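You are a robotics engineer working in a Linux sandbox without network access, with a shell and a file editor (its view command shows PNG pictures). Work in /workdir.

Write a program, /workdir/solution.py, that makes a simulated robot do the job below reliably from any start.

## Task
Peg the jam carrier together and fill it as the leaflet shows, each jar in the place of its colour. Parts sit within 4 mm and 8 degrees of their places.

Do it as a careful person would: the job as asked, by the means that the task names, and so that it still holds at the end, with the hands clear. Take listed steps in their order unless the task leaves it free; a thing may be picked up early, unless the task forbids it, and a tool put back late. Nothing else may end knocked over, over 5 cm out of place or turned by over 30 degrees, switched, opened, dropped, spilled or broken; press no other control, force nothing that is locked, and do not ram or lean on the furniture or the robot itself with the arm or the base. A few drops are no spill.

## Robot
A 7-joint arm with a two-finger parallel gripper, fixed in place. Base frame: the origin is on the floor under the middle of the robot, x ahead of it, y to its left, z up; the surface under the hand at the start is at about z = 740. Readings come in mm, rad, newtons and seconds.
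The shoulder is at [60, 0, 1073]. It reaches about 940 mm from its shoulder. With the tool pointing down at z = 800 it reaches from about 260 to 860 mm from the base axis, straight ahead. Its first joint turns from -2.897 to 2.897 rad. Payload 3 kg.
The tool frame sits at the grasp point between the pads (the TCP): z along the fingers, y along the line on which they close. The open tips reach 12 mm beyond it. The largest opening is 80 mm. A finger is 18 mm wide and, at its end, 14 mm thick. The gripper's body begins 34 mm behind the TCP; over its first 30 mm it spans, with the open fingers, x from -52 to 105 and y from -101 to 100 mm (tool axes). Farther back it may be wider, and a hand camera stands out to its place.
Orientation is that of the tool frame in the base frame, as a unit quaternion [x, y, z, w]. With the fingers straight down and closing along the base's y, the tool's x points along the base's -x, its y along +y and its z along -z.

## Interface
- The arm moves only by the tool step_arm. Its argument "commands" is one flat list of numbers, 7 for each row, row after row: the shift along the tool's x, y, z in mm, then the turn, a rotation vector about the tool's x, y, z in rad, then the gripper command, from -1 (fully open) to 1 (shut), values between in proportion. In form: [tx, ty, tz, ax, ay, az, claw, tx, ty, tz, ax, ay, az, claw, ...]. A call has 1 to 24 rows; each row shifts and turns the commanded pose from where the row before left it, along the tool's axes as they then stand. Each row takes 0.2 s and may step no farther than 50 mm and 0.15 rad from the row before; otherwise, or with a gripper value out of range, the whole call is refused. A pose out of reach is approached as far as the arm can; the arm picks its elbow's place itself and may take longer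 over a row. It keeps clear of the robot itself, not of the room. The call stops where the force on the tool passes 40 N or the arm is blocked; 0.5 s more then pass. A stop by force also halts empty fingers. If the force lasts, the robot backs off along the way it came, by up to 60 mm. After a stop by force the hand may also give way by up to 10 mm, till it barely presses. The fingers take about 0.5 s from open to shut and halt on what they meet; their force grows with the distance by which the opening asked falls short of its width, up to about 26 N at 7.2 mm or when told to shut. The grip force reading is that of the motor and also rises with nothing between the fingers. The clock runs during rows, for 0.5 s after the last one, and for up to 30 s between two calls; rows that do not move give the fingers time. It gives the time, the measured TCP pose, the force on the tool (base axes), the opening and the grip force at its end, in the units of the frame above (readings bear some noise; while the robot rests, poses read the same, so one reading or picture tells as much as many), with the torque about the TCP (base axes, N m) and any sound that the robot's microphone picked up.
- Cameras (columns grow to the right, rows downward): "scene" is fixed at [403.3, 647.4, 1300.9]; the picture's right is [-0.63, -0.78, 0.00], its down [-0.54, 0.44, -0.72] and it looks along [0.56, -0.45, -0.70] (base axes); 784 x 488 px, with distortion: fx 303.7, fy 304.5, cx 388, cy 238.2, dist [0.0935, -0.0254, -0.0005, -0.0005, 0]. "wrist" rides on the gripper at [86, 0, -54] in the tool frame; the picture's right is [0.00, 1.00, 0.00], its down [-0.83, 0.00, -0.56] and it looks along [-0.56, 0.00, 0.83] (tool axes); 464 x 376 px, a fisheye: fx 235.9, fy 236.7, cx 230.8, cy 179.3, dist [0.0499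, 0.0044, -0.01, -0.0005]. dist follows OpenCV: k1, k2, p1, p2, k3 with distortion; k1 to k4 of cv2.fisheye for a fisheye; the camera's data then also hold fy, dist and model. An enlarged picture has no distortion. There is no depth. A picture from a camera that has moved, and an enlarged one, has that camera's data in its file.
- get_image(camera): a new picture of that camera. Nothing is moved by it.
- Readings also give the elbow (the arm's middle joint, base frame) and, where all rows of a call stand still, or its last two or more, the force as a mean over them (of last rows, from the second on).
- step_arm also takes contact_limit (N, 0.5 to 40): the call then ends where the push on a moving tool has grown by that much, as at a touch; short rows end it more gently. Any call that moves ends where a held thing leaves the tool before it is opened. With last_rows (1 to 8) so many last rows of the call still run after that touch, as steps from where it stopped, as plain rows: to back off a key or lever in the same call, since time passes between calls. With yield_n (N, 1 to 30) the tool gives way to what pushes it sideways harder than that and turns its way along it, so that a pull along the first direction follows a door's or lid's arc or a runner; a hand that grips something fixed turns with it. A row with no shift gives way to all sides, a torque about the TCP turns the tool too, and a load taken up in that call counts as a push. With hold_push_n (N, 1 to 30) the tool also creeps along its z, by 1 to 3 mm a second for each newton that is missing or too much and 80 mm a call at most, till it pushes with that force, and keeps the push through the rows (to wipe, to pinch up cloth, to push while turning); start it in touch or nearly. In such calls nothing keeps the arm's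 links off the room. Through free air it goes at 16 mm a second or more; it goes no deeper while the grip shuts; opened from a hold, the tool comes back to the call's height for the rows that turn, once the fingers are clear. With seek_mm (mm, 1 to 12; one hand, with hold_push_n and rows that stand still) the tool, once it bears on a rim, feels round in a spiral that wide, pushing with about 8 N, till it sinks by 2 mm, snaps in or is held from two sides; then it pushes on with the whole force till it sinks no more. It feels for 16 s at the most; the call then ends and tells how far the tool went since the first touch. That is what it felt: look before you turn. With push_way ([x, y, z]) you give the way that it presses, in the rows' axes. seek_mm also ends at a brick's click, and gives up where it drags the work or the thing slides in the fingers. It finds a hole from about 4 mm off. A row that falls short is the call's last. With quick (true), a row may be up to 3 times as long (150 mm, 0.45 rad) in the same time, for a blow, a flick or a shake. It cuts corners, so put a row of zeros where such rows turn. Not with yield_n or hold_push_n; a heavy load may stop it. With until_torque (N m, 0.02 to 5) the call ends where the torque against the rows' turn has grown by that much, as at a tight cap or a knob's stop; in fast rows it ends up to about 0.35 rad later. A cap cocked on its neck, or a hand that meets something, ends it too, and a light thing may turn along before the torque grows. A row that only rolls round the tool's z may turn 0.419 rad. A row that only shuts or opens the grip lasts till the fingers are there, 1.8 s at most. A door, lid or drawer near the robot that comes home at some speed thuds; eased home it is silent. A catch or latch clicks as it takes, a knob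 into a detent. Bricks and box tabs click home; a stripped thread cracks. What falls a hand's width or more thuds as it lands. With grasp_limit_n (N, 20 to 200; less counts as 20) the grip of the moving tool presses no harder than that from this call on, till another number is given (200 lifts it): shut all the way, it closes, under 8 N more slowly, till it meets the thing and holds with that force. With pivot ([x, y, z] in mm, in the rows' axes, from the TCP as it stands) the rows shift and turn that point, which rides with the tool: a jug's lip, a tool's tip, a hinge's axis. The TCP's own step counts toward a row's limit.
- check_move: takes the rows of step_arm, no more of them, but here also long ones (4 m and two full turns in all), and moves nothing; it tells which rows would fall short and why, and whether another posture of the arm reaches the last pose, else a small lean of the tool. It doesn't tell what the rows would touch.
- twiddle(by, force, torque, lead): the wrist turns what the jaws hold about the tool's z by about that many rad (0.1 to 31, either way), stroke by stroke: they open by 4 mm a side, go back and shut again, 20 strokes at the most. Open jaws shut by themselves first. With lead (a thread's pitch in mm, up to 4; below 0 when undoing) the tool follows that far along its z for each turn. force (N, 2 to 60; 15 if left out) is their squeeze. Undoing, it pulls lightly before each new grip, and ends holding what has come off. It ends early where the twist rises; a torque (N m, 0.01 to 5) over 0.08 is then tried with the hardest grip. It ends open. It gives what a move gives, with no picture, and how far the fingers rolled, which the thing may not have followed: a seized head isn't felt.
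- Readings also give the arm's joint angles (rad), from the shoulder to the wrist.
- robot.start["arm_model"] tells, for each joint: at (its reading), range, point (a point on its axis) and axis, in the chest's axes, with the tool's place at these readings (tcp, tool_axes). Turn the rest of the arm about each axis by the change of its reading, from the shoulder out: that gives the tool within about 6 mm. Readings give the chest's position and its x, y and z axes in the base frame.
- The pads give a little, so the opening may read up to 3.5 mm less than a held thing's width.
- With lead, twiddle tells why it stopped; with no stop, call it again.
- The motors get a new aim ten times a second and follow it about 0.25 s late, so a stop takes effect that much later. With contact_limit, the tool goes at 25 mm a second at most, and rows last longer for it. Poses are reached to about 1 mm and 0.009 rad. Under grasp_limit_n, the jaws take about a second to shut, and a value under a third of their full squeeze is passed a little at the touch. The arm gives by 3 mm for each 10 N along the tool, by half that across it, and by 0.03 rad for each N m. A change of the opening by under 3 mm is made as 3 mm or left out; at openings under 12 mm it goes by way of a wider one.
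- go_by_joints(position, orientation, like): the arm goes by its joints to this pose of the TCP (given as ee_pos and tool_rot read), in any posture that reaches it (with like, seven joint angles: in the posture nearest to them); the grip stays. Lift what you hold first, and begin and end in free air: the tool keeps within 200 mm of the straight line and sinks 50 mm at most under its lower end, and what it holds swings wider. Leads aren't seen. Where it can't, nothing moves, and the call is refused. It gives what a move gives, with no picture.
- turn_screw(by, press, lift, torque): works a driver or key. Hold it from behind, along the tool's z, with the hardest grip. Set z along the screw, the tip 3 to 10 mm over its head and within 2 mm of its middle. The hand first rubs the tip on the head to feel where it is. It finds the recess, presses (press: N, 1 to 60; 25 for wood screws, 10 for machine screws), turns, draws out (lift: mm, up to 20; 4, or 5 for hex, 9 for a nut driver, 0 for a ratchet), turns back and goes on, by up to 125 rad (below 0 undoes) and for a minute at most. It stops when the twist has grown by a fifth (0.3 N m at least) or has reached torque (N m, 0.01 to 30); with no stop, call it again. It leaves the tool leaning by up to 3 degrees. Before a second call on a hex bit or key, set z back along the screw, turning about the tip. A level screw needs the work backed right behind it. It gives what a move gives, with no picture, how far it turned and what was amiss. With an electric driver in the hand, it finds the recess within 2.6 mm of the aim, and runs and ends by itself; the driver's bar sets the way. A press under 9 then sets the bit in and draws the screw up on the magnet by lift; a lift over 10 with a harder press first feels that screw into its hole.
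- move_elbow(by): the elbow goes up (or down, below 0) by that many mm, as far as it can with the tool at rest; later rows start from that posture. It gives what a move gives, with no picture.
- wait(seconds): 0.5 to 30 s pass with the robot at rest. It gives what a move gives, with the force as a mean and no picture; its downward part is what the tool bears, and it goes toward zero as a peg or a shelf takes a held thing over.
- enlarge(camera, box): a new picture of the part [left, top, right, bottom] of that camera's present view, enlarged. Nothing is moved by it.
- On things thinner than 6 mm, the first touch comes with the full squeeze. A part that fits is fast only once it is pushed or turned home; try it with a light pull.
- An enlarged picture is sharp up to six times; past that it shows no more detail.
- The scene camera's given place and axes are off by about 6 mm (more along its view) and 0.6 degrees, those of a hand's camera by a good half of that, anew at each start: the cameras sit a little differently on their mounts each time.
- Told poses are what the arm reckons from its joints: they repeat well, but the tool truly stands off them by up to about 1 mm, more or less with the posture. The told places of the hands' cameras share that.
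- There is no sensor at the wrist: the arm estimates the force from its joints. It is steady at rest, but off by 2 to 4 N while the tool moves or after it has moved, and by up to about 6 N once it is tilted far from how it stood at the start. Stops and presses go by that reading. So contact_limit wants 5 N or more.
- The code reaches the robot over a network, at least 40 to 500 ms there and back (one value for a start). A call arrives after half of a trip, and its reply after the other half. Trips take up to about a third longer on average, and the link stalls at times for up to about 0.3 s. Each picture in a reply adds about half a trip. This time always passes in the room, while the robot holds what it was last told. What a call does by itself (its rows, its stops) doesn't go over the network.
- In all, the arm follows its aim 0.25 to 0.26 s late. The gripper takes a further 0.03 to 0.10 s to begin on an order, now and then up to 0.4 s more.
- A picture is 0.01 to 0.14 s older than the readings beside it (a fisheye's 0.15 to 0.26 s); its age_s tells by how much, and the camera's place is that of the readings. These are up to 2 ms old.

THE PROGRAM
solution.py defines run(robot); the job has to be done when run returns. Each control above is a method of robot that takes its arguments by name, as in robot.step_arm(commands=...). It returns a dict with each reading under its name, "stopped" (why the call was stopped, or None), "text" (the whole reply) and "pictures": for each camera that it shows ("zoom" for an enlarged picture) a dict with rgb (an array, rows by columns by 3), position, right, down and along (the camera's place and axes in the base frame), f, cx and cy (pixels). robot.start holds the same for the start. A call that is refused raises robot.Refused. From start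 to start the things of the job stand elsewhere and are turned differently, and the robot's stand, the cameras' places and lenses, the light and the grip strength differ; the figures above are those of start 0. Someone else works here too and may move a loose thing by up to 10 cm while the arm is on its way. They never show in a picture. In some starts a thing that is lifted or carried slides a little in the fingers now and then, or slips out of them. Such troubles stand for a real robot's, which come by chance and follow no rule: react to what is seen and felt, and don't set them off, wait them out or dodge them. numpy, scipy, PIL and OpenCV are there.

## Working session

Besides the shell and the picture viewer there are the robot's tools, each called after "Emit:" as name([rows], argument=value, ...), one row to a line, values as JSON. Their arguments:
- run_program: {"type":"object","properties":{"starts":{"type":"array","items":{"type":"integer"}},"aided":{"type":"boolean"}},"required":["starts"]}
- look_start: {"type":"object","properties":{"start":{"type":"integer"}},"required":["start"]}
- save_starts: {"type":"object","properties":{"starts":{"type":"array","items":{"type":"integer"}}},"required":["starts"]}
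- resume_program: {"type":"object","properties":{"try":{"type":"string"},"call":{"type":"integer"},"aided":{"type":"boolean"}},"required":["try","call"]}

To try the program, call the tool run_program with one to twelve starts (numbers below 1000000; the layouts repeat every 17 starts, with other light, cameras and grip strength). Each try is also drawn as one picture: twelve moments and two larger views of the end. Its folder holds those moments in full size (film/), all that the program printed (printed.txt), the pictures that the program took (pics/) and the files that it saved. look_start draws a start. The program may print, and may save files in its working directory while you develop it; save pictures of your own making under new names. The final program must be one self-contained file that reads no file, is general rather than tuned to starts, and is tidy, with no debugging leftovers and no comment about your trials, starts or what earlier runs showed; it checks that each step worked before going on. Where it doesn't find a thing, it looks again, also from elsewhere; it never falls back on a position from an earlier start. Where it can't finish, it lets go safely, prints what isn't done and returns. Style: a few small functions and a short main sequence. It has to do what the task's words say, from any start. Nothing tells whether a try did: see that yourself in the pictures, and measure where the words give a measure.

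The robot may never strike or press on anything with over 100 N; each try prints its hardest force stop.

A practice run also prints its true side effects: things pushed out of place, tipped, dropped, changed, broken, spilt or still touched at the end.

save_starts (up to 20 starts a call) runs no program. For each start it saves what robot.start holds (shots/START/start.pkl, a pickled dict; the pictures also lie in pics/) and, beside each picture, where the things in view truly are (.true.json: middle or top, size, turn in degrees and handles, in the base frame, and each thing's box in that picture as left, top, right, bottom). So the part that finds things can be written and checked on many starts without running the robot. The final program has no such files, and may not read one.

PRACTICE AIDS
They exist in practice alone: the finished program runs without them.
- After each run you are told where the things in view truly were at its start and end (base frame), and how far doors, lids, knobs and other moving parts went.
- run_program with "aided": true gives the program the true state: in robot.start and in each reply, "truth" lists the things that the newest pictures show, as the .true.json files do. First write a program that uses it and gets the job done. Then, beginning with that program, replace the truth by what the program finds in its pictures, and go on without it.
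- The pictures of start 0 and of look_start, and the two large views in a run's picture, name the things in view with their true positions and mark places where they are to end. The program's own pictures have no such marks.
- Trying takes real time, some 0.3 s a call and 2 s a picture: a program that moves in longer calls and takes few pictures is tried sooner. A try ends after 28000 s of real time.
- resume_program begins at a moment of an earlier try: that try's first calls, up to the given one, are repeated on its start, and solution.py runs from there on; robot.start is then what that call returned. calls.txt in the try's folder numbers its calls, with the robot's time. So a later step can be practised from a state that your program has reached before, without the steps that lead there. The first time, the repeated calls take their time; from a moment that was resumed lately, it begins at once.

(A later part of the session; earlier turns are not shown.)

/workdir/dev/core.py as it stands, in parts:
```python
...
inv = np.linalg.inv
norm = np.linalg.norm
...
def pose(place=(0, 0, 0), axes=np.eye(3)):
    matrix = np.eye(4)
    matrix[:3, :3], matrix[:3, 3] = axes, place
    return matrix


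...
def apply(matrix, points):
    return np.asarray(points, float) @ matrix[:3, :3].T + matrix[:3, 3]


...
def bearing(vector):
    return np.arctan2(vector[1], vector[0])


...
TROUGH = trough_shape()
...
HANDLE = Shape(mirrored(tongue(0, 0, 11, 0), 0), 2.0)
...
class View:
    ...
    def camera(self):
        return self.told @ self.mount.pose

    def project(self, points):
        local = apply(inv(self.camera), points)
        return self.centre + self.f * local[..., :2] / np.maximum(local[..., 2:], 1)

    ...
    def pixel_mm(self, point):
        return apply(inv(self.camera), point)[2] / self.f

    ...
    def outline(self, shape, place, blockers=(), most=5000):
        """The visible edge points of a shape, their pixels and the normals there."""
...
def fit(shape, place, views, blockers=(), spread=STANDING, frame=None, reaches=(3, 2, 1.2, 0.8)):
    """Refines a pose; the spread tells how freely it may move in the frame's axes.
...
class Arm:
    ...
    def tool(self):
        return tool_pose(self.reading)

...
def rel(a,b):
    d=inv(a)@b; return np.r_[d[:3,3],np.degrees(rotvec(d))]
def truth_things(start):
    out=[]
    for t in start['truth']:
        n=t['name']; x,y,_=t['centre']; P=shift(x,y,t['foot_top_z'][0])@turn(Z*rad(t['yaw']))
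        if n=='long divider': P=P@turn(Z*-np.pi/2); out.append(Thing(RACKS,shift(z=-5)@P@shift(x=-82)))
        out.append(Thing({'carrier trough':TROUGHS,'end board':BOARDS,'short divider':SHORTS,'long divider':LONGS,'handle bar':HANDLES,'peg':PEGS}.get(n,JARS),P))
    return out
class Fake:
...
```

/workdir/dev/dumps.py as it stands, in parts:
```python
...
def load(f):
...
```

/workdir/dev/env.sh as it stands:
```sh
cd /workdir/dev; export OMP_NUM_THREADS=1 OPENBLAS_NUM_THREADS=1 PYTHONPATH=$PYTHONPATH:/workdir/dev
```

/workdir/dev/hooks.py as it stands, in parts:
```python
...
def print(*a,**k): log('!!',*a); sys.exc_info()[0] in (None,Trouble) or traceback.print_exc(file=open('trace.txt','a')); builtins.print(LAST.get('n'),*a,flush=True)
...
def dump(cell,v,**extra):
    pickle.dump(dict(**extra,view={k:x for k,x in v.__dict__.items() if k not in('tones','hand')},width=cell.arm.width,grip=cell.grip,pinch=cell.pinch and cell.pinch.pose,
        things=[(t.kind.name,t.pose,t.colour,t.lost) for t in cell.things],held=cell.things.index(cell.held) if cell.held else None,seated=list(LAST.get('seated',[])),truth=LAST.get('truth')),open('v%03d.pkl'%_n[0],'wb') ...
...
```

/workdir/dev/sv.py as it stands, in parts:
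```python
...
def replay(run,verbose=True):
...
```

View /tmp/a.jpg

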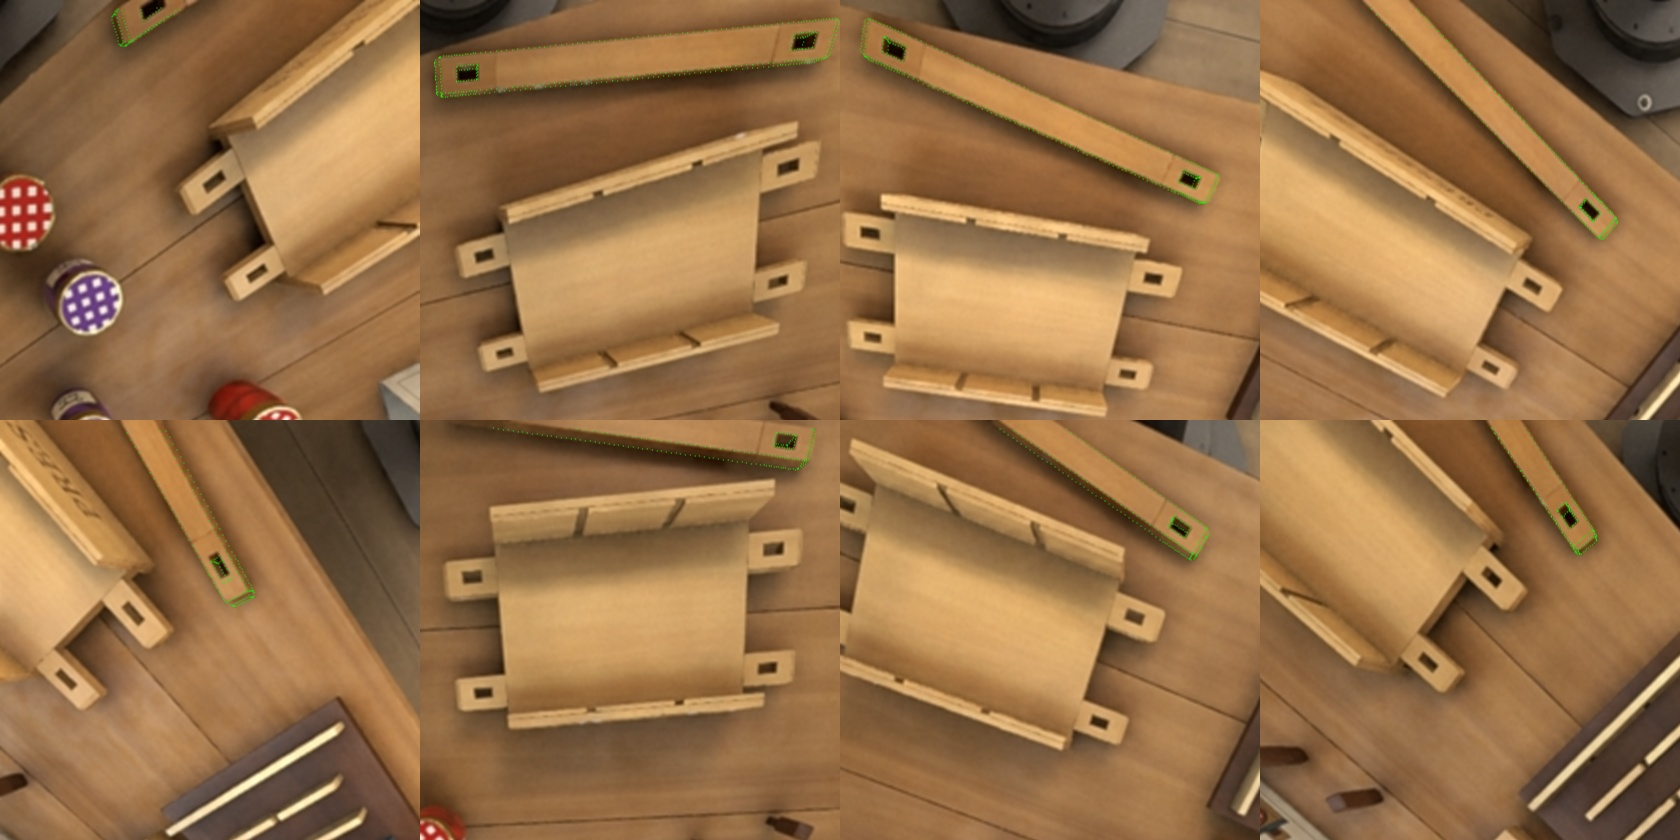

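```bash
cd /workdir/dev; . ./env.sh; cat > t55.py <<'E'
# caches the views that go into the calibration of each run
import core,sv,sys,glob
from core import *
class Done(Exception): pass
_sw=core.sweep; _cal=core.calibrate
for run in sys.argv[1:]:
    V=[]; C=[]
    def sweep(cell):
        v=_sw(cell); V.extend(v); return v
    def calibrate(mount,shape,place,views):
        m0=mount.pose; r=_cal(mount,shape,place,views); C.append((m0,place,views,mount.pose,r))
        if len(views)==4 and not any(v in V for v in views): raise Done
        return r
    core.sweep=sweep; core.calibrate=calibrate
    try: sv.replay(run,False)
    except Done: pass
    i=int(run.split('start')[1]); T=truth_things(Fake(i%17).start) if 'truth' in Fake(i%17).start else None
    pickle.dump((V,C),open(f'/tmp/cal_{run}.pkl','wb'))
    m0,p0,views,m,r=C[-1]
    print(run,rel(pose(),m0),rel(pose(),m),r[:2,3],'%.2f'%np.degrees(bearing(r[:3,0])),['%.2f'%fit(TROUGH,r,[v],spread=(1e-3,)*3+(1e-6,)*3)[1] for v in views],flush=True)
E
time python3 t55.py 043_start5{7,8,9} 043_start6{0,1,2,3,4,5,6} 044_start63 044_start65; ls ../shots/0 ../shots/0/pics; python3 - <<'E'
import json,glob
for s in range(57,67):
    f=glob.glob(f'/workdir/shots/{s%17}/pics/*scene.true.json')[0]
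    d=json.load(open(f)); d=d if isinstance(d,list) else d.get('things',d)
    print(s,[(t['centre'],t['yaw']) for t in d if 'trough' in t['name']])
E
```

```text
043_start57 [-0.9  1.1  3.6 -0.  -0.1 -0.1] [-0.7  0.1  3.6 -0.1 -0.1 -0.1] [541.5 353.4] -42.68 ['0.93', '0.87', '0.88', '0.93']
043_start58 [ 1.6  1.  -5.5  0.1  0.3  0.3] [-0.9 -0.3 -5.3  0.3  0.3  0.3] [443. 376.] -44.11 ['0.93', '0.93', '0.88', '0.92']
043_start59 [ 2.6 -2.7  0.9  0.2 -0.1  0.2] [ 1.  -4.   0.8  0.1 -0.4  0.4] [574.1 272.1] -141.53 ['0.93', '0.89', '0.95', '0.89']
043_start60 [ 1.3  1.   5.3 -0.2  0.   0.1] [ 2.   0.1  5.4 -0.1  0.1  0. ] [447.9 280.7] -44.66 ['0.92', '0.88', '0.90', '0.91']
043_start61 [-1.   3.2  1.  -0.2  0.1 -0. ] [-2.   3.1  1.1 -0.   0.1  0.1] [466.5 389.3] -31.87 ['0.91', '0.91', '0.93', '0.94']
043_start62 [-0.4  2.3  2.6 -0.3 -0.2 -0.1] [ 1.4  2.   3.3 -0.1 -0.1 -0.3] [468.8 346.6] -35.32 ['0.89', '0.88', '0.88', '0.91']
043_start63 [ 2.6  0.6 -1.6  0.  -0.2  0.2] [ 6.1  0.9 -1.2  0.2 -0.   0.2] [342.1 378.3] -43.62 ['0.93', '0.88', '0.70', '0.94']
043_start64 [ 3.   4.6 -2.3 -0.2 -0.   0.3] [ 4.4  4.1 -2.2 -0.1 -0.   0.2] [676.8 -52.9] -165.25 ['0.95', '0.90', '0.93', '0.90']
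043_start65 [ 0.3  2.6 -6.  -0.4  0.2  0.2] [ 2.2  4.1 -6.  -0.3  0.3  0.1] [486.1 283.9] -45.09 ['0.83', '0.83', '0.81', '0.85']
043_start66 [ 0.2 -2.6  3.7 -0.1 -0.  -0. ] [-1.2 -3.9  3.6 -0.1 -0.1  0. ] [452.5 304.8] -47.76 ['0.91', '0.86', '0.88', '0.92']
044_start63 [ 2.7  0.7 -1.6  0.  -0.2  0.2] [ 6.4  0.6 -1.2  0.1 -0.1  0.3] [342.1 378.1] -43.70 ['0.93', '0.89', '0.74', '0.94']
044_start65 [-0.1  2.9 -6.3 -0.3  0.3  0.1] [ 2.2  4.  -5.9 -0.3  0.3  0.1] [486.1 283.8] -45.11 ['0.85', '0.83', '0.81', '0.85']
../shots/0:
pics
start.pkl

../shots/0/pics:
000_scene.json
000_scene.png
000_scene.true.json
000_wrist.json
000_wrist.png
000_wrist.true.json
57 [([541.0, 354.0, 770.0], -43.0)]
58 [([443.0, 377.0, 770.0], -44.0)]
59 [([574.0, 272.0, 770.0], -142.0)]
60 [([449.0, 281.0, 770.0], -45.0)]
61 [([466.0, 389.0, 770.0], -32.0)]
62 [([469.0, 347.0, 770.0], -35.0)]
63 [([343.0, 377.0, 770.0], -43.0)]
64 [([677.0, -53.0, 770.0], 15.0)]
65 [([485.0, 283.0, 770.0], -45.0)]
66 [([452.0, 305.0, 770.0], -48.0)]
real	2m40.407s
user	2m22.025s
sys	0m17.960s
```

```bash
cd /workdir/dev; . ./env.sh; cat > t56.py <<'E'
import core,sys
from core import *
np.set_printoptions(precision=2,suppress=True,linewidth=170)
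def show(tag,m,r,views):
    print('  %-12s'%tag,rel(pose(),m.pose),r[:2,3],'%.2f'%np.degrees(bearing(r[:3,0])),' '.join('%.2f'%fit(TROUGH,r,[v],spread=(1e-3,)*3+(1e-6,)*3)[1] for v in views),'|',' '.join('%.1f'%norm(rel(r,fit(TROUGH,r,[v])[0])[:2]) for v in views),flush=True)
for run in sys.argv[1:]:
    V,C=pickle.load(open(f'/tmp/cal_{run}.pkl','rb')); m0,p0,views,m1,r=C[-1]; m=views[0].mount; S=C[0][2]; print(run)
    m.pose=m1; show('as run',m,r,views+S)
    r2=calibrate(m,TROUGH,r,views); show('again',m,r2,views+S)
    m.pose=m0; r2=calibrate(m,TROUGH,p0,views+S); show('all',m,r2,views+S)
    r2=calibrate(m,TROUGH,r2,views+S); show('all again',m,r2,views+S)
    for k in range(4):
        m.pose=m0; W=views[:k]+views[k+1:]+S; r2=calibrate(m,TROUGH,p0,W);r2=calibrate(m,TROUGH,r2,W); show('without %d'%k,m,r2,views+S)
E
python3 t56.py 044_start63 044_start65 043_start58; grep -n "go_by\|step_arm\|enlarge" ../runs/044_start63/calls.txt | head -40 | cut -c1-220
```

```text
044_start63
  as run       [ 6.37  0.56 -1.2   0.12 -0.07  0.3 ] [342.09 378.13] -43.70 0.93 0.89 0.74 0.94 0.55 0.77 0.37 | 0.2 0.4 0.8 0.2 1.8 0.7 2.8
  again        [ 6.57  0.6  -1.2   0.13 -0.1   0.4 ] [342.09 378.13] -43.81 0.93 0.89 0.74 0.94 0.41 0.76 0.36 | 0.2 0.4 0.8 0.2 2.2 0.9 3.3
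  all          [ 5.75  0.32 -1.23  0.08  0.04 -0.22] [342.14 378.06] -43.16 0.90 0.88 0.71 0.94 0.77 0.81 0.76 | 0.4 0.2 0.9 0.1 0.2 0.2 0.3
  all again    [ 5.77  0.31 -1.22  0.08  0.04 -0.23] [342.13 378.05] -43.16 0.90 0.88 0.72 0.94 0.78 0.81 0.76 | 0.4 0.2 0.8 0.2 0.2 0.2 0.2
  without 0    [ 5.83  0.18 -1.25  0.06  0.03 -0.23] [342.2  377.89] -43.16 0.87 0.88 0.85 0.94 0.78 0.80 0.76 | 0.5 0.2 0.6 0.3 0.2 0.2 0.2
  without 1    [ 5.34 -0.7  -1.56  0.03  0.04 -0.17] [341.84 377.27] -43.20 0.90 0.37 0.86 0.93 0.77 0.81 0.76 | 0.2 1.3 0.1 0.0 0.2 0.3 0.4
  without 2    [ 5.56  0.75 -1.1   0.1   0.05 -0.21] [342.31 378.32] -43.16 0.91 0.88 0.62 0.93 0.77 0.80 0.76 | 0.2 0.0 1.3 0.0 0.3 0.3 0.3
  without 3    [ 6.3  -0.18 -1.21  0.03 -0.05 -0.24] [342.26 377.77] -43.16 0.88 0.87 0.87 0.94 0.79 0.81 0.77 | 0.5 0.2 0.4 0.5 0.3 0.2 0.2
044_start65
  as run       [ 2.17  4.03 -5.92 -0.26  0.3   0.13] [486.05 283.8 ] -45.11 0.85 0.83 0.81 0.85 0.55 0.77 0.74 | 0.1 0.1 0.1 0.1 1.2 0.2 0.6
  again        [ 2.24  4.07 -5.92 -0.26  0.29  0.14] [486.06 283.81] -45.12 0.85 0.83 0.81 0.85 0.54 0.76 0.74 | 0.1 0.1 0.1 0.1 1.3 0.2 0.7
  all          [ 1.69  4.05 -5.99 -0.26  0.39 -0.08] [486.05 283.78] -44.88 0.85 0.83 0.82 0.84 0.65 0.76 0.73 | 0.2 0.1 0.0 0.1 0.2 0.2 0.3
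  all again    [ 1.7   4.08 -5.99 -0.25  0.39 -0.08] [486.05 283.79] -44.88 0.85 0.83 0.82 0.84 0.65 0.76 0.73 | 0.2 0.1 0.0 0.1 0.2 0.2 0.3
  without 0    [ 1.58  4.01 -5.97 -0.27  0.41 -0.08] [486.06 283.76] -44.87 0.85 0.82 0.81 0.84 0.66 0.77 0.72 | 0.3 0.0 0.0 0.0 0.1 0.3 0.2
  without 1    [ 1.59  4.05 -5.99 -0.24  0.39 -0.08] [485.95 283.72] -44.88 0.85 0.84 0.81 0.84 0.66 0.76 0.73 | 0.1 0.2 0.0 0.1 0.2 0.2 0.3
  without 2    [ 1.63  4.18 -6.05 -0.25  0.39 -0.08] [486.13 283.84] -44.88 0.85 0.82 0.82 0.84 0.65 0.76 0.72 | 0.2 0.0 0.2 0.1 0.2 0.2 0.3
  without 3    [ 1.63  3.82 -6.05 -0.29  0.4  -0.08] [486.06 283.79] -44.88 0.85 0.83 0.82 0.85 0.65 0.76 0.72 | 0.2 0.1 0.0 0.1 0.1 0.2 0.3
043_start58
  as run       [-0.91 -0.28 -5.31  0.25  0.34  0.3 ] [442.99 375.97] -44.11 0.93 0.93 0.88 0.92 0.70 0.81 0.74 | 0.2 0.2 0.6 0.1 1.4 0.8 1.3
  again        [-1.06 -0.28 -5.31  0.26  0.36  0.24] [443.   375.96] -44.05 0.93 0.93 0.88 0.92 0.67 0.81 0.68 | 0.1 0.2 0.6 0.1 1.6 0.8 1.5
  all          [-0.77 -0.5  -5.37  0.2   0.32  0.56] [443.03 376.  ] -44.38 0.93 0.92 0.86 0.92 0.74 0.80 0.75 | 0.2 0.3 0.5 0.0 0.5 0.6 0.3
  all again    [-0.79 -0.51 -5.36  0.2   0.32  0.57] [443.03 376.  ] -44.38 0.93 0.92 0.86 0.92 0.74 0.80 0.75 | 0.2 0.3 0.5 0.0 0.5 0.6 0.4
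  without 0    [-0.73 -0.54 -5.33  0.19  0.31  0.57] [442.99 376.05] -44.38 0.91 0.93 0.86 0.92 0.73 0.80 0.76 | 0.3 0.2 0.4 0.1 0.5 0.7 0.2
  without 1    [-0.34  0.16 -5.21  0.22  0.31  0.53] [443.3  376.58] -44.36 0.93 0.54 0.84 0.93 0.76 0.79 0.76 | 0.1 1.1 0.1 0.1 0.2 0.4 0.3
  without 2    [-0.89 -0.86 -5.57  0.17  0.32  0.58] [443.07 375.75] -44.41 0.92 0.92 0.74 0.92 0.75 0.79 0.75 | 0.1 0.1 0.9 0.1 0.5 0.5 0.5
  without 3    [-0.98 -0.38 -5.42  0.22  0.35  0.56] [443.   376.06] -44.36 0.92 0.92 0.86 0.92 0.74 0.80 0.75 | 0.2 0.2 0.4 0.1 0.5 0.6 0.4
1:1 3.5 s go_by_joints
3:3 4.8 s enlarge
4:4 6.5 s go_by_joints
6:6 7.7 s enlarge
7:7 9.3 s go_by_joints
9:9 10.5 s enlarge
10:10 12.9 s go_by_joints
12:12 14.2 s enlarge
13:13 15.8 s go_by_joints
15:15 17.0 s enlarge
16:16 30.4 s go_by_joints
17:17 32.7 s go_by_joints
19:19 34.0 s enlarge
20:20 36.6 s go_by_joints
22:22 37.8 s enlarge
23:23 43.0 s go_by_joints
25:25 44.2 s enlarge
26:26 47.0 s go_by_joints
28:28 48.3 s enlarge
29:29 62.6 s go_by_joints
31:31 63.8 s enlarge
32:32 65.4 s go_by_joints
34:34 66.6 s enlarge
35:35 68.3 s go_by_joints
37:37 69.6 s enlarge
38:38 71.2 s go_by_joints
40:40 72.4 s enlarge
41:41 74.6 s go_by_joints
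43:43 75.8 s enlarge
44:44 88.1 s go_by_joints
46:46 89.3 s enlarge
47:47 91.0 s go_by_joints
49:49 92.2 s enlarge
50:50 93.8 s go_by_joints
52:52 95.2 s enlarge
53:53 97.5 s go_by_joints
55:55 98.7 s enlarge
56:56 101.1 s go_by_joints
58:58 102.3 s enlarge
59:59 108.5 s go_by_joints
```

```bash
cd /workdir/dev; . ./env.sh; awk '/== STEP 16/,/== STEP 17/' ../runs/044_start65/log.txt | cut -c1-230 | head -90; cat dumps.py
```

```text
== STEP 16 handle call 676 real 1248 clock 1058
  look handle  [-0.3 -0.5 -0.0 -0.0 0.0 -0.4] 0.75 #135
PICK handle  grip 0 cost 0.7 at [424.9 177.0] call 680
  hover 0.79 [-0.8 -0.3 0.1] #136 
  width 21.4
   hand [-1.3 -0.2 -0.5 0.0 0.0 0.0] 0.82 car [0.6 0.9 0.2] 0.68 at [270.1 -0.9 45.1 0.1 -0.2 -0.5] F [-0.6 -1.1 -0.9] #137
       TRUE car [-0.5 -2.1 -0.1] t0 end[108.9 -0.3 81.0] y0 t0 end[-107.5 0.3 81.0] y0 t0
   hand [-1.1 -0.3 -0.3 0.0 0.0 0.1] 0.80 car [0.1 -0.6 0.7] 0.70 at [265.0 -1.8 0.3 0.3 0.1 -0.7] F [0.5 -0.4 0.5] #138
       TRUE car [-0.6 -1.5 -0.8] t0 end[108.9 -1.5 81.0] y0 t0 end[-107.5 1.5 81.0] y0 t0
   hand [-1.1 -0.4 -0.4 0.0 0.1 0.1] 0.84 car [1.4 0.5 -1.0] 0.68 at [263.4 4.5 -0.3 -0.3 0.1 0.7] F [0.6 0.2 -1.1] #139
       TRUE car [-2.0 -2.1 0.2] t0 end[108.9 0.3 81.0] y0 t0 end[-107.5 -0.3 81.0] y0 t0
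   hand [-1.2 -0.5 -0.4 0.0 0.1 0.1] 0.81 car [-0.4 0.6 -0.2] 0.67 at [266.3 -0.3 -0.1 0.2 -0.0 0.5] F [-1.3 1.2 -0.6] #140
       TRUE car [-1.5 -2.7 0.4] t0 end[108.9 0.8 81.0] y0 t0 end[-107.5 -0.8 81.0] y0 t0
   hand [-1.2 -0.5 -0.4 0.0 0.1 0.2] 0.74 car [-2.9 -1.4 1.2] 0.76 at [254.0 -5.0 1.3 -0.1 -0.2 -1.3] F [5.1 -4.1 -0.9] #141
       TRUE car [-0.8 -2.0 -0.8] t0 end[106.8 -0.8 81.0] y0 t3 end[-108.2 2.2 81.0] y0 t0
   hand [-1.2 -0.4 -0.4 0.0 0.1 0.2] 0.81 car [-5.5 1.2 -0.2] 0.77 at [253.6 0.4 0.4 0.0 0.1 0.1] F [2.4 -5.0 0.0] #142
       TRUE car [-0.9 -1.7 0.5] t0 end[106.8 1.1 81.0] y0 t3 end[-108.2 0.3 81.0] y0 t0
   hand [-1.1 -0.5 -0.4 0.0 0.1 0.3] 0.79 car [-6.5 0.3 -0.1] 0.73 at [253.0 -0.0 -0.7 0.1 0.3 0.2] F [1.1 -2.2 2.7] #143
       TRUE car [-1.5 -2.0 0.6] t0 end[106.8 1.4 81.0] y0 t3 end[-108.2 0.1 81.0] y0 t0
   hand [-1.1 -0.7 -0.4 0.0 0.1 0.3] 0.81 car [-2.6 -0.4 -0.1] 0.75 at [253.0 0.9 2.0 -0.2 1.1 -0.1] F [2.4 -3.9 -0.2] #144
       TRUE car [-1.7 -1.5 0.7] t0 end[106.8 0.2 81.0] y0 t3 end[-108.2 -0.2 81.0] y0 t0
   hand [-1.1 -0.6 -0.4 0.0 0.1 0.3] 0.81 car [-5.8 -0.7 0.8] 0.80 at [253.7 -2.8 1.7 0.0 1.1 -0.8] F [4.7 -3.8 -0.5] #145
       TRUE car [-0.9 -1.5 -0.0] t0 end[107.5 -0.5 81.0] y0 t3 end[-108.2 1.3 81.0] y0 t0
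  stop: stopped in row 4: the force on the tool changed by as much as was asked; the commanded pos [-0.4 -0.3 0.2] call 727
   hand [-1.0 -0.6 -0.3 0.0 0.1 0.4] 0.78 car [-2.8 -0.6 0.3] 0.73 at [256.4 -2.3 -1.7 -0.0 -1.2 -0.1] F [-1.2 -0.7 0.7] #146
       TRUE car [-0.2 -1.6 -0.4] t0 end[106.8 -0.4 81.0] y0 t2 end[-108.2 1.9 81.0] y0 t0
   hand [-1.0 -0.6 -0.3 0.0 0.1 0.4] 0.79 car [-3.2 0.7 -0.6] 0.75 at [253.7 0.5 0.5 0.1 -0.1 1.5] F [3.4 -4.4 -1.7] #147
       TRUE car [-1.3 -2.3 0.3] t0 end[106.8 0.8 81.0] y0 t3 end[-108.2 0.7 81.0] y0 t0
   hand [-1.1 -0.6 -0.4 0.0 0.2 0.4] 0.80 car [-5.9 0.1 -0.2] 0.73 at [254.0 -0.3 0.4 -0.3 0.2 1.2] F [4.8 -3.2 -1.5] #148
       TRUE car [-1.0 -2.3 0.4] t0 end[106.8 1.1 81.0] y0 t3 end[-108.2 0.3 81.0] y0 t0
   hand [-1.1 -0.5 -0.4 0.0 0.2 0.4] 0.79 car [-4.7 -0.8 0.2] 0.72 at [254.3 0.3 0.7 0.2 -0.1 -0.9] F [2.6 -4.1 0.4] #149
       TRUE car [-0.5 -1.5 0.2] t0 end[106.8 -0.8 81.0] y0 t3 end[-108.2 0.8 81.0] y0 t0
   hand [-1.1 -0.5 -0.4 0.0 0.2 0.5] 0.82 car [-2.6 0.5 -0.4] 0.81 at [253.6 1.0 2.5 -0.1 1.7 0.4] F [4.1 -3.6 -2.0] #150
       TRUE car [-1.4 -2.7 0.6] t0 end[106.8 1.4 81.0] y0 t3 end[-108.2 0.0 81.0] y0 t0
   hand [-1.1 -0.6 -0.5 0.0 0.2 0.5] 0.80 car [-5.3 -0.2 0.6] 0.71 at [253.1 -3.1 2.4 0.3 2.0 -0.7] F [3.5 -4.0 -0.1] #151
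       TRUE car [-1.8 -2.4 -0.0] t0 end[106.8 0.2 81.0] y0 t3 end[-108.2 1.2 81.0] y0 t0
   hand [-1.1 -0.5 -0.5 0.0 0.2 0.5] 0.77 car [-4.6 1.1 -0.0] 0.63 at [254.9 -0.7 -2.5 -0.0 -2.3 -0.3] F [3.4 -3.6 0.4] #152
       TRUE car [0.0 -2.1 -0.0] t0 end[107.5 0.9 81.0] y0 t2 end[-108.2 -0.2 81.0] y0 t0
!! the carrier gives way to the handle; trying again
  look handle  [-4.7 3.3 0.2 -0.0 0.0 -0.2] 0.20 #153
REFIND handle
  likely chg [656.2 153.5 6.0]u1.0 [679.1 132.9 6.0]u1.0 [642.5 134.8 11.0]u-0.0 #154
  examine 0.71 [656.6 154.1 746.0] u1.00 #155 3 call 773
  found [656.6 154.1 746.0] u1.00
PICK handle  grip 0 cost 0.7 at [656.6 154.1] call 776
  hover 0.88 [-0.8 0.2 -0.0] #156 
  width 21.4
   hand [-0.0 -0.3 -0.1 0.0 -0.0 -0.0] 0.91 car [0.7 -0.1 0.3] 0.67 at [271.1 -1.3 45.1 -0.1 -0.1 0.1] F [-0.4 -0.6 0.3] #157
       TRUE car [-0.7 -2.0 -0.3] t0 end[107.5 0.4 81.0] y0 t1 end[-108.2 0.3 81.0] y0 t0
   hand [-0.1 -0.4 -0.2 0.0 -0.0 -0.1] 0.91 car [1.1 -0.1 -0.1] 0.69 at [263.6 0.5 -0.2 0.1 0.2 0.3] F [0.0 1.1 -0.9] #158
       TRUE car [-1.8 -1.9 -0.1] t0 end[107.5 0.7 81.0] y0 t1 end[-108.2 0.0 81.0] y0 t0
   hand [-0.0 -0.5 -0.1 0.0 -0.0 -0.1] 0.85 car [-0.6 -0.3 0.4] 0.72 at [265.2 -1.4 0.5 0.0 0.1 -0.6] F [-0.5 1.0 0.7] #159
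       TRUE car [-1.2 -1.6 -0.6] t0 end[107.5 -0.1 81.0] y0 t1 end[-108.2 0.8 81.0] y0 t0
   hand [0.0 -0.4 -0.1 0.0 -0.0 -0.2] 0.87 car [-0.1 -0.5 0.5] 0.74 at [265.3 -1.6 -0.0 -0.0 -0.1 -0.5] F [-1.4 -0.5 0.5] #160
       TRUE car [-1.1 -1.1 -1.0] t0 end[107.5 -1.0 81.0] y-1 t1 end[-108.2 1.7 81.0] y-1 t0
   hand [-0.1 -0.3 -0.2 -0.0 -0.0 -0.2] 0.88 car [-0.3 0.3 -0.1] 0.75 at [248.2 0.5 -0.4 0.1 -0.1 0.0] F [0.3 0.1 -1.1] #161
       TRUE car [-0.8 -1.4 -0.9] t0 end[109.7 -0.1 81.0] y0 t0 end[-108.2 1.5 81.0] y0 t0
   hand [-0.1 -0.3 -0.4 -0.0 -0.0 -0.2] 0.76 car [-1.4 -0.0 -0.6] 0.67 at [141.0 1.5 0.2 -0.2 0.1 0.8] F [-1.8 0.5 -0.3] #162
       TRUE car [0.6 -1.4 -0.4] t0 end[107.5 0.3 81.0] y0 t2 end[-108.2 0.4 81.0] y0 t0 han[140.8 1.6 138.0] y0 t180
   hand [-0.1 -0.4 -0.3 -0.0 -0.1 -0.2] 0.79 car [-0.1 0.5 -0.1] 0.69 at [140.4 0.3 0.2 0.2 -0.1 -0.1] F [0.6 -1.1 -0.1] #163
       TRUE car [0.7 -1.9 -0.2] t0 end[109.7 1.2 81.0] y0 t0 end[-108.2 0.2 81.0] y0 t0 han[140.8 0.6 138.0] y0 t180
   hand [-0.1 -0.2 -0.4 -0.0 -0.1 -0.2] 0.88 car [0.4 -0.4 -0.2] 0.71 at [48.3 -0.3 -0.5 -0.2 0.0 0.6] F [-0.2 -0.7 -1.9] #164
       TRUE car [0.4 -1.5 -0.0] t0 end[108.9 0.9 81.0] y0 t0 end[-108.2 -0.2 81.0] y0 t0 han[48.8 -0.2 138.0] y0 t180
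   hand [0.0 -0.3 -0.3 -0.0 -0.1 -0.2] 0.82 car [0.1 -0.3 0.0] 0.72 at [48.2 0.0 0.2 -0.2 -0.1 0.0] F [0.5 -0.7 -2.4] #165
       TRUE car [0.3 -1.2 -0.1] t0 end[108.9 0.8 81.0] y0 t0 end[-108.2 -0.1 81.0] y0 t0 han[48.8 -0.2 138.0] y0 t180
   hand [0.2 -0.3 -0.2 -0.0 -0.1 -0.2] 0.90 car [-0.1 0.2 -0.0] 0.77 at [19.4 0.3 -0.1 0.4 0.0 0.1] F [-1.3 1.0 -0.3] #166
       TRUE car [0.4 -1.4 -0.0] t0 end[108.9 0.9 81.0] y0 t0 end[-108.2 -0.2 81.0] y0 t0 han[19.8 1.1 138.0] y0 t179
   hand [0.2 -0.4 -0.1 -0.0 -0.1 -0.2] 0.87 car [-0.2 -0.1 0.1] 0.78 at [0.4 0.2 0.6 -0.1 0.1 -0.2] F [0.2 -1.3 -1.5] #167
       TRUE car [0.6 -1.3 -0.1] t0 end[108.9 0.7 81.0] y0 t0 end[-112.4 0.1 81.0] y0 t3 han[0.7 0.7 138.0] y0 t180
    car [0.6 -0.2 0.1] 0.70 at  F [0.3 -0.9 -1.2] #168
       TRUE car [-0.0 -1.1 -0.2] t0 end[110.3 0.6 81.0] y0 t1 end[-108.2 0.1 81.0] y0 t0 han[4.2 -0.1 138.0] y0 t180
  seated [3.4 -0.0 0.0] 0.69 #169
  hover 0.77 [0.1 0.1 -0.2] #170 
  width 21.4
   hand [0.1 -0.1 0.1 0.0 -0.0 0.0] 0.85 car [-0.8 0.0 -0.1] 0.78 at [0.3 -0.2 0.0 -0.1 0.0 0.1] F [-0.1 -0.6 0.6] #171
       TRUE car [0.8 -1.2 -0.1] t0 end[108.9 0.8 81.0] y0 t0 end[-108.2 -0.1 81.0] y0 t0 han[0.0 -0.0 137.0] y0 t180
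    car [0.3 0.1 0.0] 0.74 at  F [1.4 0.5 -0.3] #172
       TRUE car [0.5 -1.2 -0.1] t0 end[108.9 0.7 81.0] y0 t0 end[-108.2 -0.0 81.0] y0 t0 han[0.0 -0.0 137.0] y0 t180
  seated [0.5 0.2 0.0] 0.72 #173
== STEP 17 peg call 845 real 1647 clock 1312
import core,glob,re
from core import *
K={k.name:k for k in (TROUGHS,BOARDS,JARS,HANDLES,RACKS,BLOCKS,LEAFLETS,SHORTS,LONGS,PEGS)}
_shapes={}
def load(f):
    d=pickle.load(open(f,'rb')); v=View.__new__(View); v.__dict__.update(d['view']); v.tones=np.sqrt(v.rgb.astype(np.float32)*255); v.hand=[(PALM,v.tool)]+hand_parts(v.tool,d['width'])[1:]
    T=[]
    for n,p,c,l in d['things']:
        t=Thing(K[n],p); t.colour,t.lost=c,l; T.append(t)
    key=(f.split('/')[-2],len(d['seated']))
    if key not in _shapes: _shapes[key]=joined([(TROUGH,pose())]+[(K[n].shape,s) for n,s in d['seated']])
    T[0].shape=_shapes[key]
    held=T[d['held']] if d['held'] is not None else None
    return SimpleNamespace(view=v,things=T,held=held,grip=d['grip'],pinch=d['pinch'],truth=d['truth'],width=d['width'],
        blockers=lambda *o:[(t.shape,t.pose) for t in T if t not in o and not t.lost])
def true_offset(d):
    if not d.truth: return None
    mid=apply(d.view.tool@inv(d.pinch),d.held.shape.middle)
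    t=min(d.truth,key=lambda t:norm(t['centre']-mid)); e=(t['centre']-mid)@d.view.tool[:3,:3]
    nom=np.degrees(np.arccos(np.clip((d.view.tool@inv(d.pinch))[2,2],-1,1)))
    return (e,t['tilt'],nom) if norm(e)<40 else None
def hovers(run):
    L=open(f'/workdir/runs/{run}/log.txt').read().split('\n'); out=[]; new=False
    for l in L:
        if l.startswith('  width'): new=True
        elif new and 'hand [' in l: out.append(int(l.split('#')[1])); new=False
    return out
```

```bash
cd /workdir/dev; . ./env.sh; cat > t57.py <<'E'
from dumps import *
run=sys.argv[1]; ims=[]
for n in map(int,sys.argv[2:]):
    d=load(f'/workdir/runs/{run}/v{n:03d}.pkl'); v=d.view; H=v.tool@inv(d.grip); tip=apply(H,(-146,0,6)); px=v.project(tip); s=6
    im=cv2.resize(cv2.getRectSubPix(v.rgb,(70,70),tuple(map(float,px))),None,fx=s,fy=s,interpolation=cv2.INTER_CUBIC); raw=im.copy()
    for shape,place,col,bl in ((HANDLE,H,(0,255,255),[]),(d.things[0].shape,d.things[0].pose,(0,255,0),[(HANDLE,H)])):
        for a in v.outline(shape,place,bl)[1]: cv2.circle(im,tuple(np.int32((a-px+35)*s)),1,col,-1)
    ims.append(np.vstack([raw,im])); print(n,v.pixel_mm(tip),v.rgb.shape,(v.camera[:3,3]-tip)@H[:3,:3])
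cv2.imwrite('/tmp/a.jpg',np.hstack(ims)[...,::-1])
E
python3 t57.py 044_start65 140 143 148 161
```

```text
140 0.5749161915169082 (464, 464, 3) [370.3  -1.8  58. ]
143 0.580652851156153 (464, 464, 3) [370.7  -1.6  58. ]
148 0.5836188609838353 (464, 464, 3) [370.6  -1.8  58. ]
161 0.582971885546443 (464, 464, 3) [369.1  -2.1  58.6]
```

View /tmp/a.jpg

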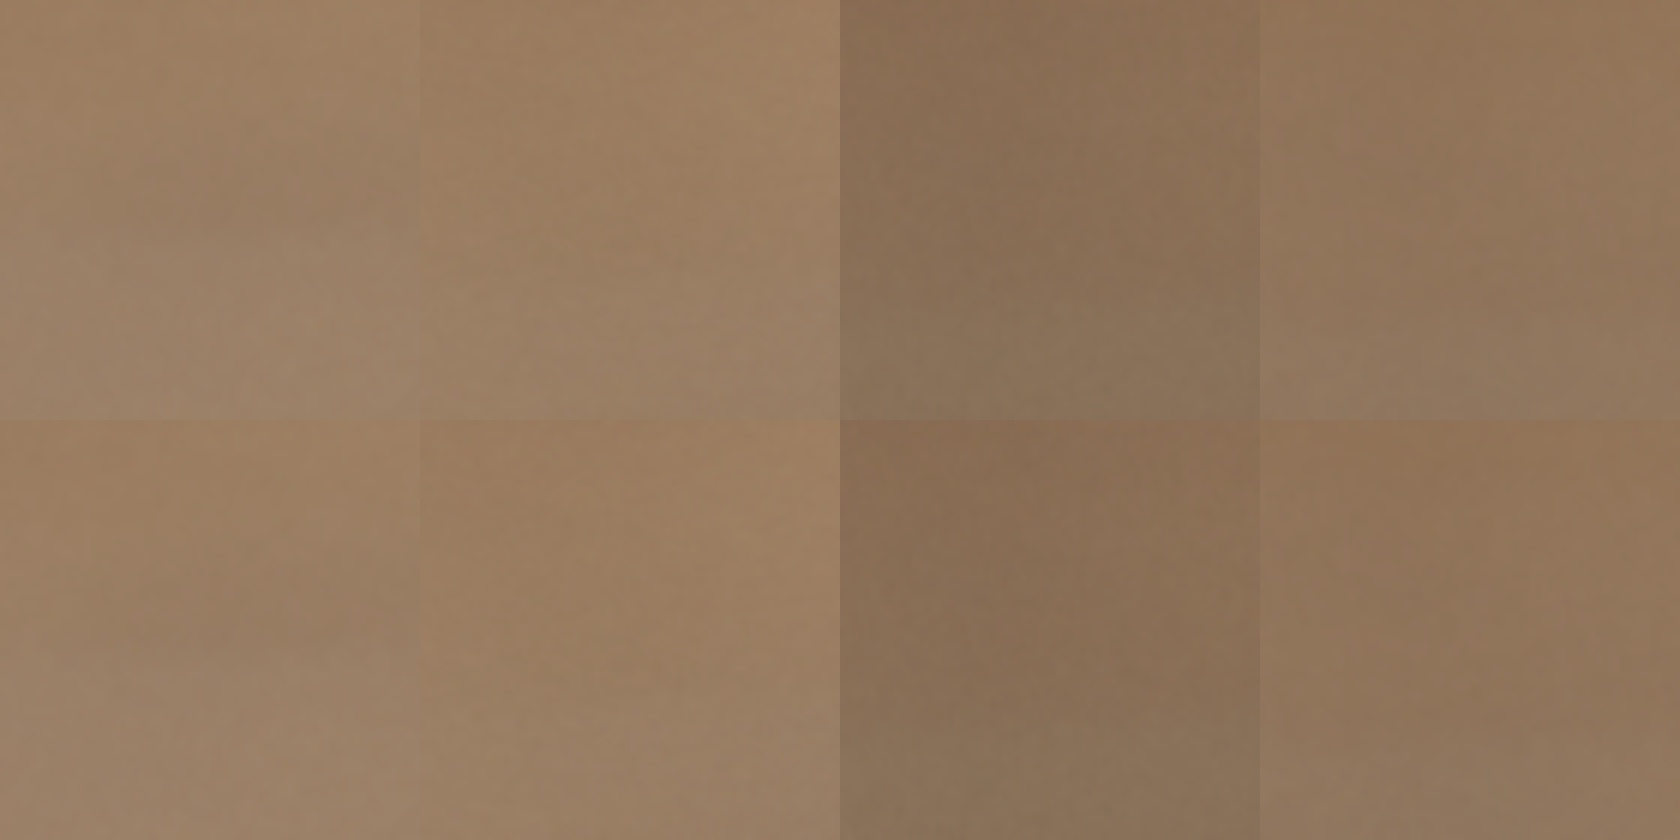

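View /workdir/runs/044_start65/dbg_143.jpg

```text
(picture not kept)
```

```bash
cd /workdir/dev; . ./env.sh; cat > t58.py <<'E'
from dumps import *
import os
for run in sys.argv[1:]:
    print(run)
    for f in sorted(glob.glob(f'/workdir/runs/{run}/v*.pkl')):
        r=pickle.load(open(f,'rb'))
        if r['held'] is None or r['things'][r['held']][0]!='handle' or not r.get('truth'): continue
        H=r['view']['tool']@inv(r['grip']); t=[t for t in r['truth'] if 'handle' in t['name']]
        if not t: print(f[-8:],'none'); continue
        t=t[0]; print(f[-8:],'true-est',apply(inv(H),t['centre'])-(0,0,6),'tilt',t['tilt'],'yaw',round((t['yaw']-np.degrees(bearing(H[:3,0]))+90)%180-90,1),t['foot_top_z'],'est pitch %.1f'%np.degrees(H[2,0]),'z',apply(H,[(-146,0,6),(146,0,6)])[:,2],rel(r['grip'],r['pinch']))
E
python3 t58.py 044_start65 044_start58 | cut -c1-200; ls ../runs | grep -c . ; for r in ../runs/04[0-2]* ../runs/03[5-9]*; do [ -f $r/log.txt ] && grep -l "STEP 16" $r/log.txt; done
```

```text
044_start65
v137.pkl true-est [ 0.5 -0.9 -6.5] tilt 3 yaw 0.3 [901.0, 930.0] est pitch 0.1 z [922.2 922.8] [ 0.  0.  0.  0. -0. -0.]
v138.pkl true-est [ 2.5 -1.1 -7.5] tilt 3 yaw -0.2 [857.0, 884.0] est pitch -0.1 z [878.8 878.1] [-1.3 -0.2 -0.5  0.   0.   0. ]
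v139.pkl true-est [ 1.8 -1.3 -7.7] tilt 3 yaw 0.5 [857.0, 884.0] est pitch -0.1 z [878.  877.3] [-1.1 -0.3 -0.3  0.   0.   0.1]
v140.pkl true-est [ 1.5 -1.1 -7.8] tilt 3 yaw -0.1 [856.0, 885.0] est pitch 0.0 z [877.8 877.9] [-1.1 -0.4 -0.4  0.   0.1  0.1]
v141.pkl true-est [ 2.  -1.  -8.4] tilt 4 yaw 0.5 [856.0, 886.0] est pitch 0.2 z [878.9 879.8] [-1.2 -0.5 -0.4  0.   0.1  0.1]
v142.pkl true-est [ 1.5 -1.8 -8.4] tilt 3 yaw 0.3 [856.0, 885.0] est pitch -0.1 z [878.7 878.1] [-1.2 -0.5 -0.4  0.   0.1  0.2]
v143.pkl true-est [ 2.3 -1.5 -7.3] tilt 3 yaw 0.4 [856.0, 883.0] est pitch -0.3 z [878.  876.7] [-1.2 -0.4 -0.4  0.   0.1  0.2]
v144.pkl true-est [ 1.9 -1.3 -8. ] tilt 2 yaw 0.8 [861.0, 884.0] est pitch -1.1 z [882.9 877.1] [-1.1 -0.5 -0.4  0.   0.1  0.3]
v145.pkl true-est [ 2.1 -1.3 -7.7] tilt 2 yaw 0.7 [861.0, 884.0] est pitch -1.1 z [882.5 877. ] [-1.1 -0.7 -0.4  0.   0.1  0.3]
v146.pkl true-est [ 2.2 -1.2 -7.4] tilt 4 yaw 0.7 [852.0, 886.0] est pitch 1.2 z [873.3 879.4] [-1.1 -0.6 -0.4  0.   0.1  0.3]
v147.pkl true-est [ 2.4 -1.8 -7.5] tilt 3 yaw 0.8 [857.0, 885.0] est pitch 0.1 z [878.3 878.7] [-1.  -0.6 -0.3  0.   0.1  0.4]
v148.pkl true-est [ 1.7 -1.  -7.4] tilt 3 yaw 0.3 [857.0, 885.0] est pitch -0.2 z [879.  877.8] [-1.  -0.6 -0.3  0.   0.1  0.4]
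v149.pkl true-est [ 1.9 -1.8 -7.6] tilt 3 yaw 0.1 [856.0, 886.0] est pitch 0.1 z [878.3 878.9] [-1.1 -0.6 -0.4  0.   0.2  0.4]
v150.pkl true-est [ 1.8 -1.8 -7.5] tilt 2 yaw 0.2 [863.0, 883.0] est pitch -1.7 z [884.8 876.2] [-1.1 -0.5 -0.4  0.   0.2  0.4]
v151.pkl true-est [ 1.8 -1.8 -8.3] tilt 1 yaw 0.7 [863.0, 882.0] est pitch -2.0 z [885.4 875.2] [-1.1 -0.5 -0.4  0.   0.2  0.5]
v152.pkl true-est [ 1.8 -2.4 -8.6] tilt 6 yaw 0.3 [847.0, 888.0] est pitch 2.3 z [869.8 881.3] [-1.1 -0.6 -0.5  0.   0.2  0.5]
v157.pkl true-est [ 1.2 -0.9 -0.1] tilt 180 yaw 0.6 [917.0, 930.0] est pitch 0.1 z [922.7 923.4] [ 0.  0.  0.  0. -0. -0.]
v158.pkl true-est [ 1.2 -1.4  0.3] tilt 180 yaw 0.7 [871.0, 885.0] est pitch -0.2 z [878.3 877.2] [-0.  -0.3 -0.1  0.  -0.  -0. ]
v159.pkl true-est [ 0.3 -1.1 -0.5] tilt 180 yaw 0.1 [872.0, 884.0] est pitch -0.1 z [878.7 878.3] [-0.1 -0.4 -0.2  0.  -0.  -0.1]
v160.pkl true-est [ 0.3 -1.4  0. ] tilt 180 yaw 0.6 [871.0, 884.0] est pitch 0.1 z [877.8 878.1] [-0.  -0.5 -0.1  0.  -0.  -0.1]
v161.pkl true-est [ 0.7 -1.3  0.5] tilt 180 yaw 0.1 [871.0, 884.0] est pitch 0.1 z [877.2 877.8] [ 0.  -0.4 -0.1  0.  -0.  -0.2]
v162.pkl true-est [ 0.4 -1.2 -0.1] tilt 180 yaw -0.2 [872.0, 884.0] est pitch -0.1 z [878.4 877.8] [-0.1 -0.3 -0.2 -0.  -0.  -0.2]
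v163.pkl true-est [ 1.1 -1.5 -0.2] tilt 180 yaw -0.1 [872.0, 884.0] est pitch 0.1 z [878.  878.4] [-0.1 -0.3 -0.4 -0.  -0.  -0.2]
v164.pkl true-est [ 0.9 -1.4  0.5] tilt 180 yaw 0.4 [871.0, 884.0] est pitch -0.0 z [877.5 877.4] [-0.1 -0.4 -0.3 -0.  -0.1 -0.2]
v165.pkl true-est [ 1.  -1.3 -0.3] tilt 180 yaw -0.1 [872.0, 884.0] est pitch 0.1 z [878.  878.5] [-0.1 -0.2 -0.4 -0.  -0.1 -0.2]
v166.pkl true-est [ 0.9 -0.5 -0. ] tilt 179 yaw -0.1 [872.0, 884.0] est pitch -0.0 z [878.1 877.9] [ 0.  -0.3 -0.3 -0.  -0.1 -0.2]
v167.pkl true-est [ 1.  -0.7 -0.7] tilt 180 yaw 0.1 [872.0, 884.0] est pitch -0.1 z [878.8 878.5] [ 0.2 -0.3 -0.2 -0.  -0.1 -0.2]
v171.pkl true-est [ 0.6 -0.9 -1.1] tilt 180 yaw -0.2 [871.0, 883.0] est pitch -0.0 z [878.1 878.1] [ 0. -0.  0.  0. -0. -0.]
044_start58
v002.pkl true-est [0.6 0.2 0.4] tilt 0 yaw -0.1 [820.0, 832.0] est pitch -0.0 z [825.7 825.5] [ 0.  0.  0.  0. -0. -0.]
v147.pkl true-est [0.8 0.4 0.2] tilt 0 yaw -0.9 [917.0, 930.0] est pitch 0.2 z [922.2 923.3] [ 0.  0.  0.  0. -0. -0.]
v148.pkl true-est [ 0.2 -0.1 -0.1] tilt 0 yaw -0.8 [872.0, 885.0] est pitch -0.2 z [878.5 877.6] [-0.  -0.4 -0.1  0.   0.   0.1]
v149.pkl true-est [0.7 0.2 0.1] tilt 0 yaw -0.7 [872.0, 884.0] est pitch -0.2 z [878.3 877.5] [-0.1 -0.4 -0.   0.   0.   0. ]
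v150.pkl true-est [ 0.6  0.6 -0.2] tilt 1 yaw 0.1 [872.0, 885.0] est pitch 0.1 z [878.  878.3] [-0.1 -0.3 -0.1  0.   0.1 -0. ]
v151.pkl true-est [0.6 0.2 0.8] tilt 0 yaw -0.2 [872.0, 884.0] est pitch 0.2 z [876.6 877.8] [-0.3 -0.5 -0.2  0.   0.1 -0. ]
v152.pkl true-est [0.8 0.5 0.4] tilt 0 yaw -0.7 [872.0, 885.0] est pitch -0.1 z [879.  878.3] [-0.1 -0.6 -0.1  0.   0.1  0. ]
v153.pkl true-est [ 0.6 -0.  -0.2] tilt 0 yaw -0.7 [872.0, 884.0] est pitch 0.0 z [878.1 878.3] [-0.2 -0.7 -0.2  0.   0.1  0. ]
v154.pkl true-est [0.5 0.3 0.6] tilt 0 yaw -0.6 [871.0, 884.0] est pitch 0.1 z [877.3 877.5] [-0.2 -0.8 -0.1  0.   0.1  0. ]
v155.pkl true-est [ 0.7 -0.2  0.3] tilt 0 yaw 0.2 [872.0, 884.0] est pitch 0.2 z [877.2 878.1] [-0.2 -0.6 -0.1  0.   0.1  0. ]
147
```

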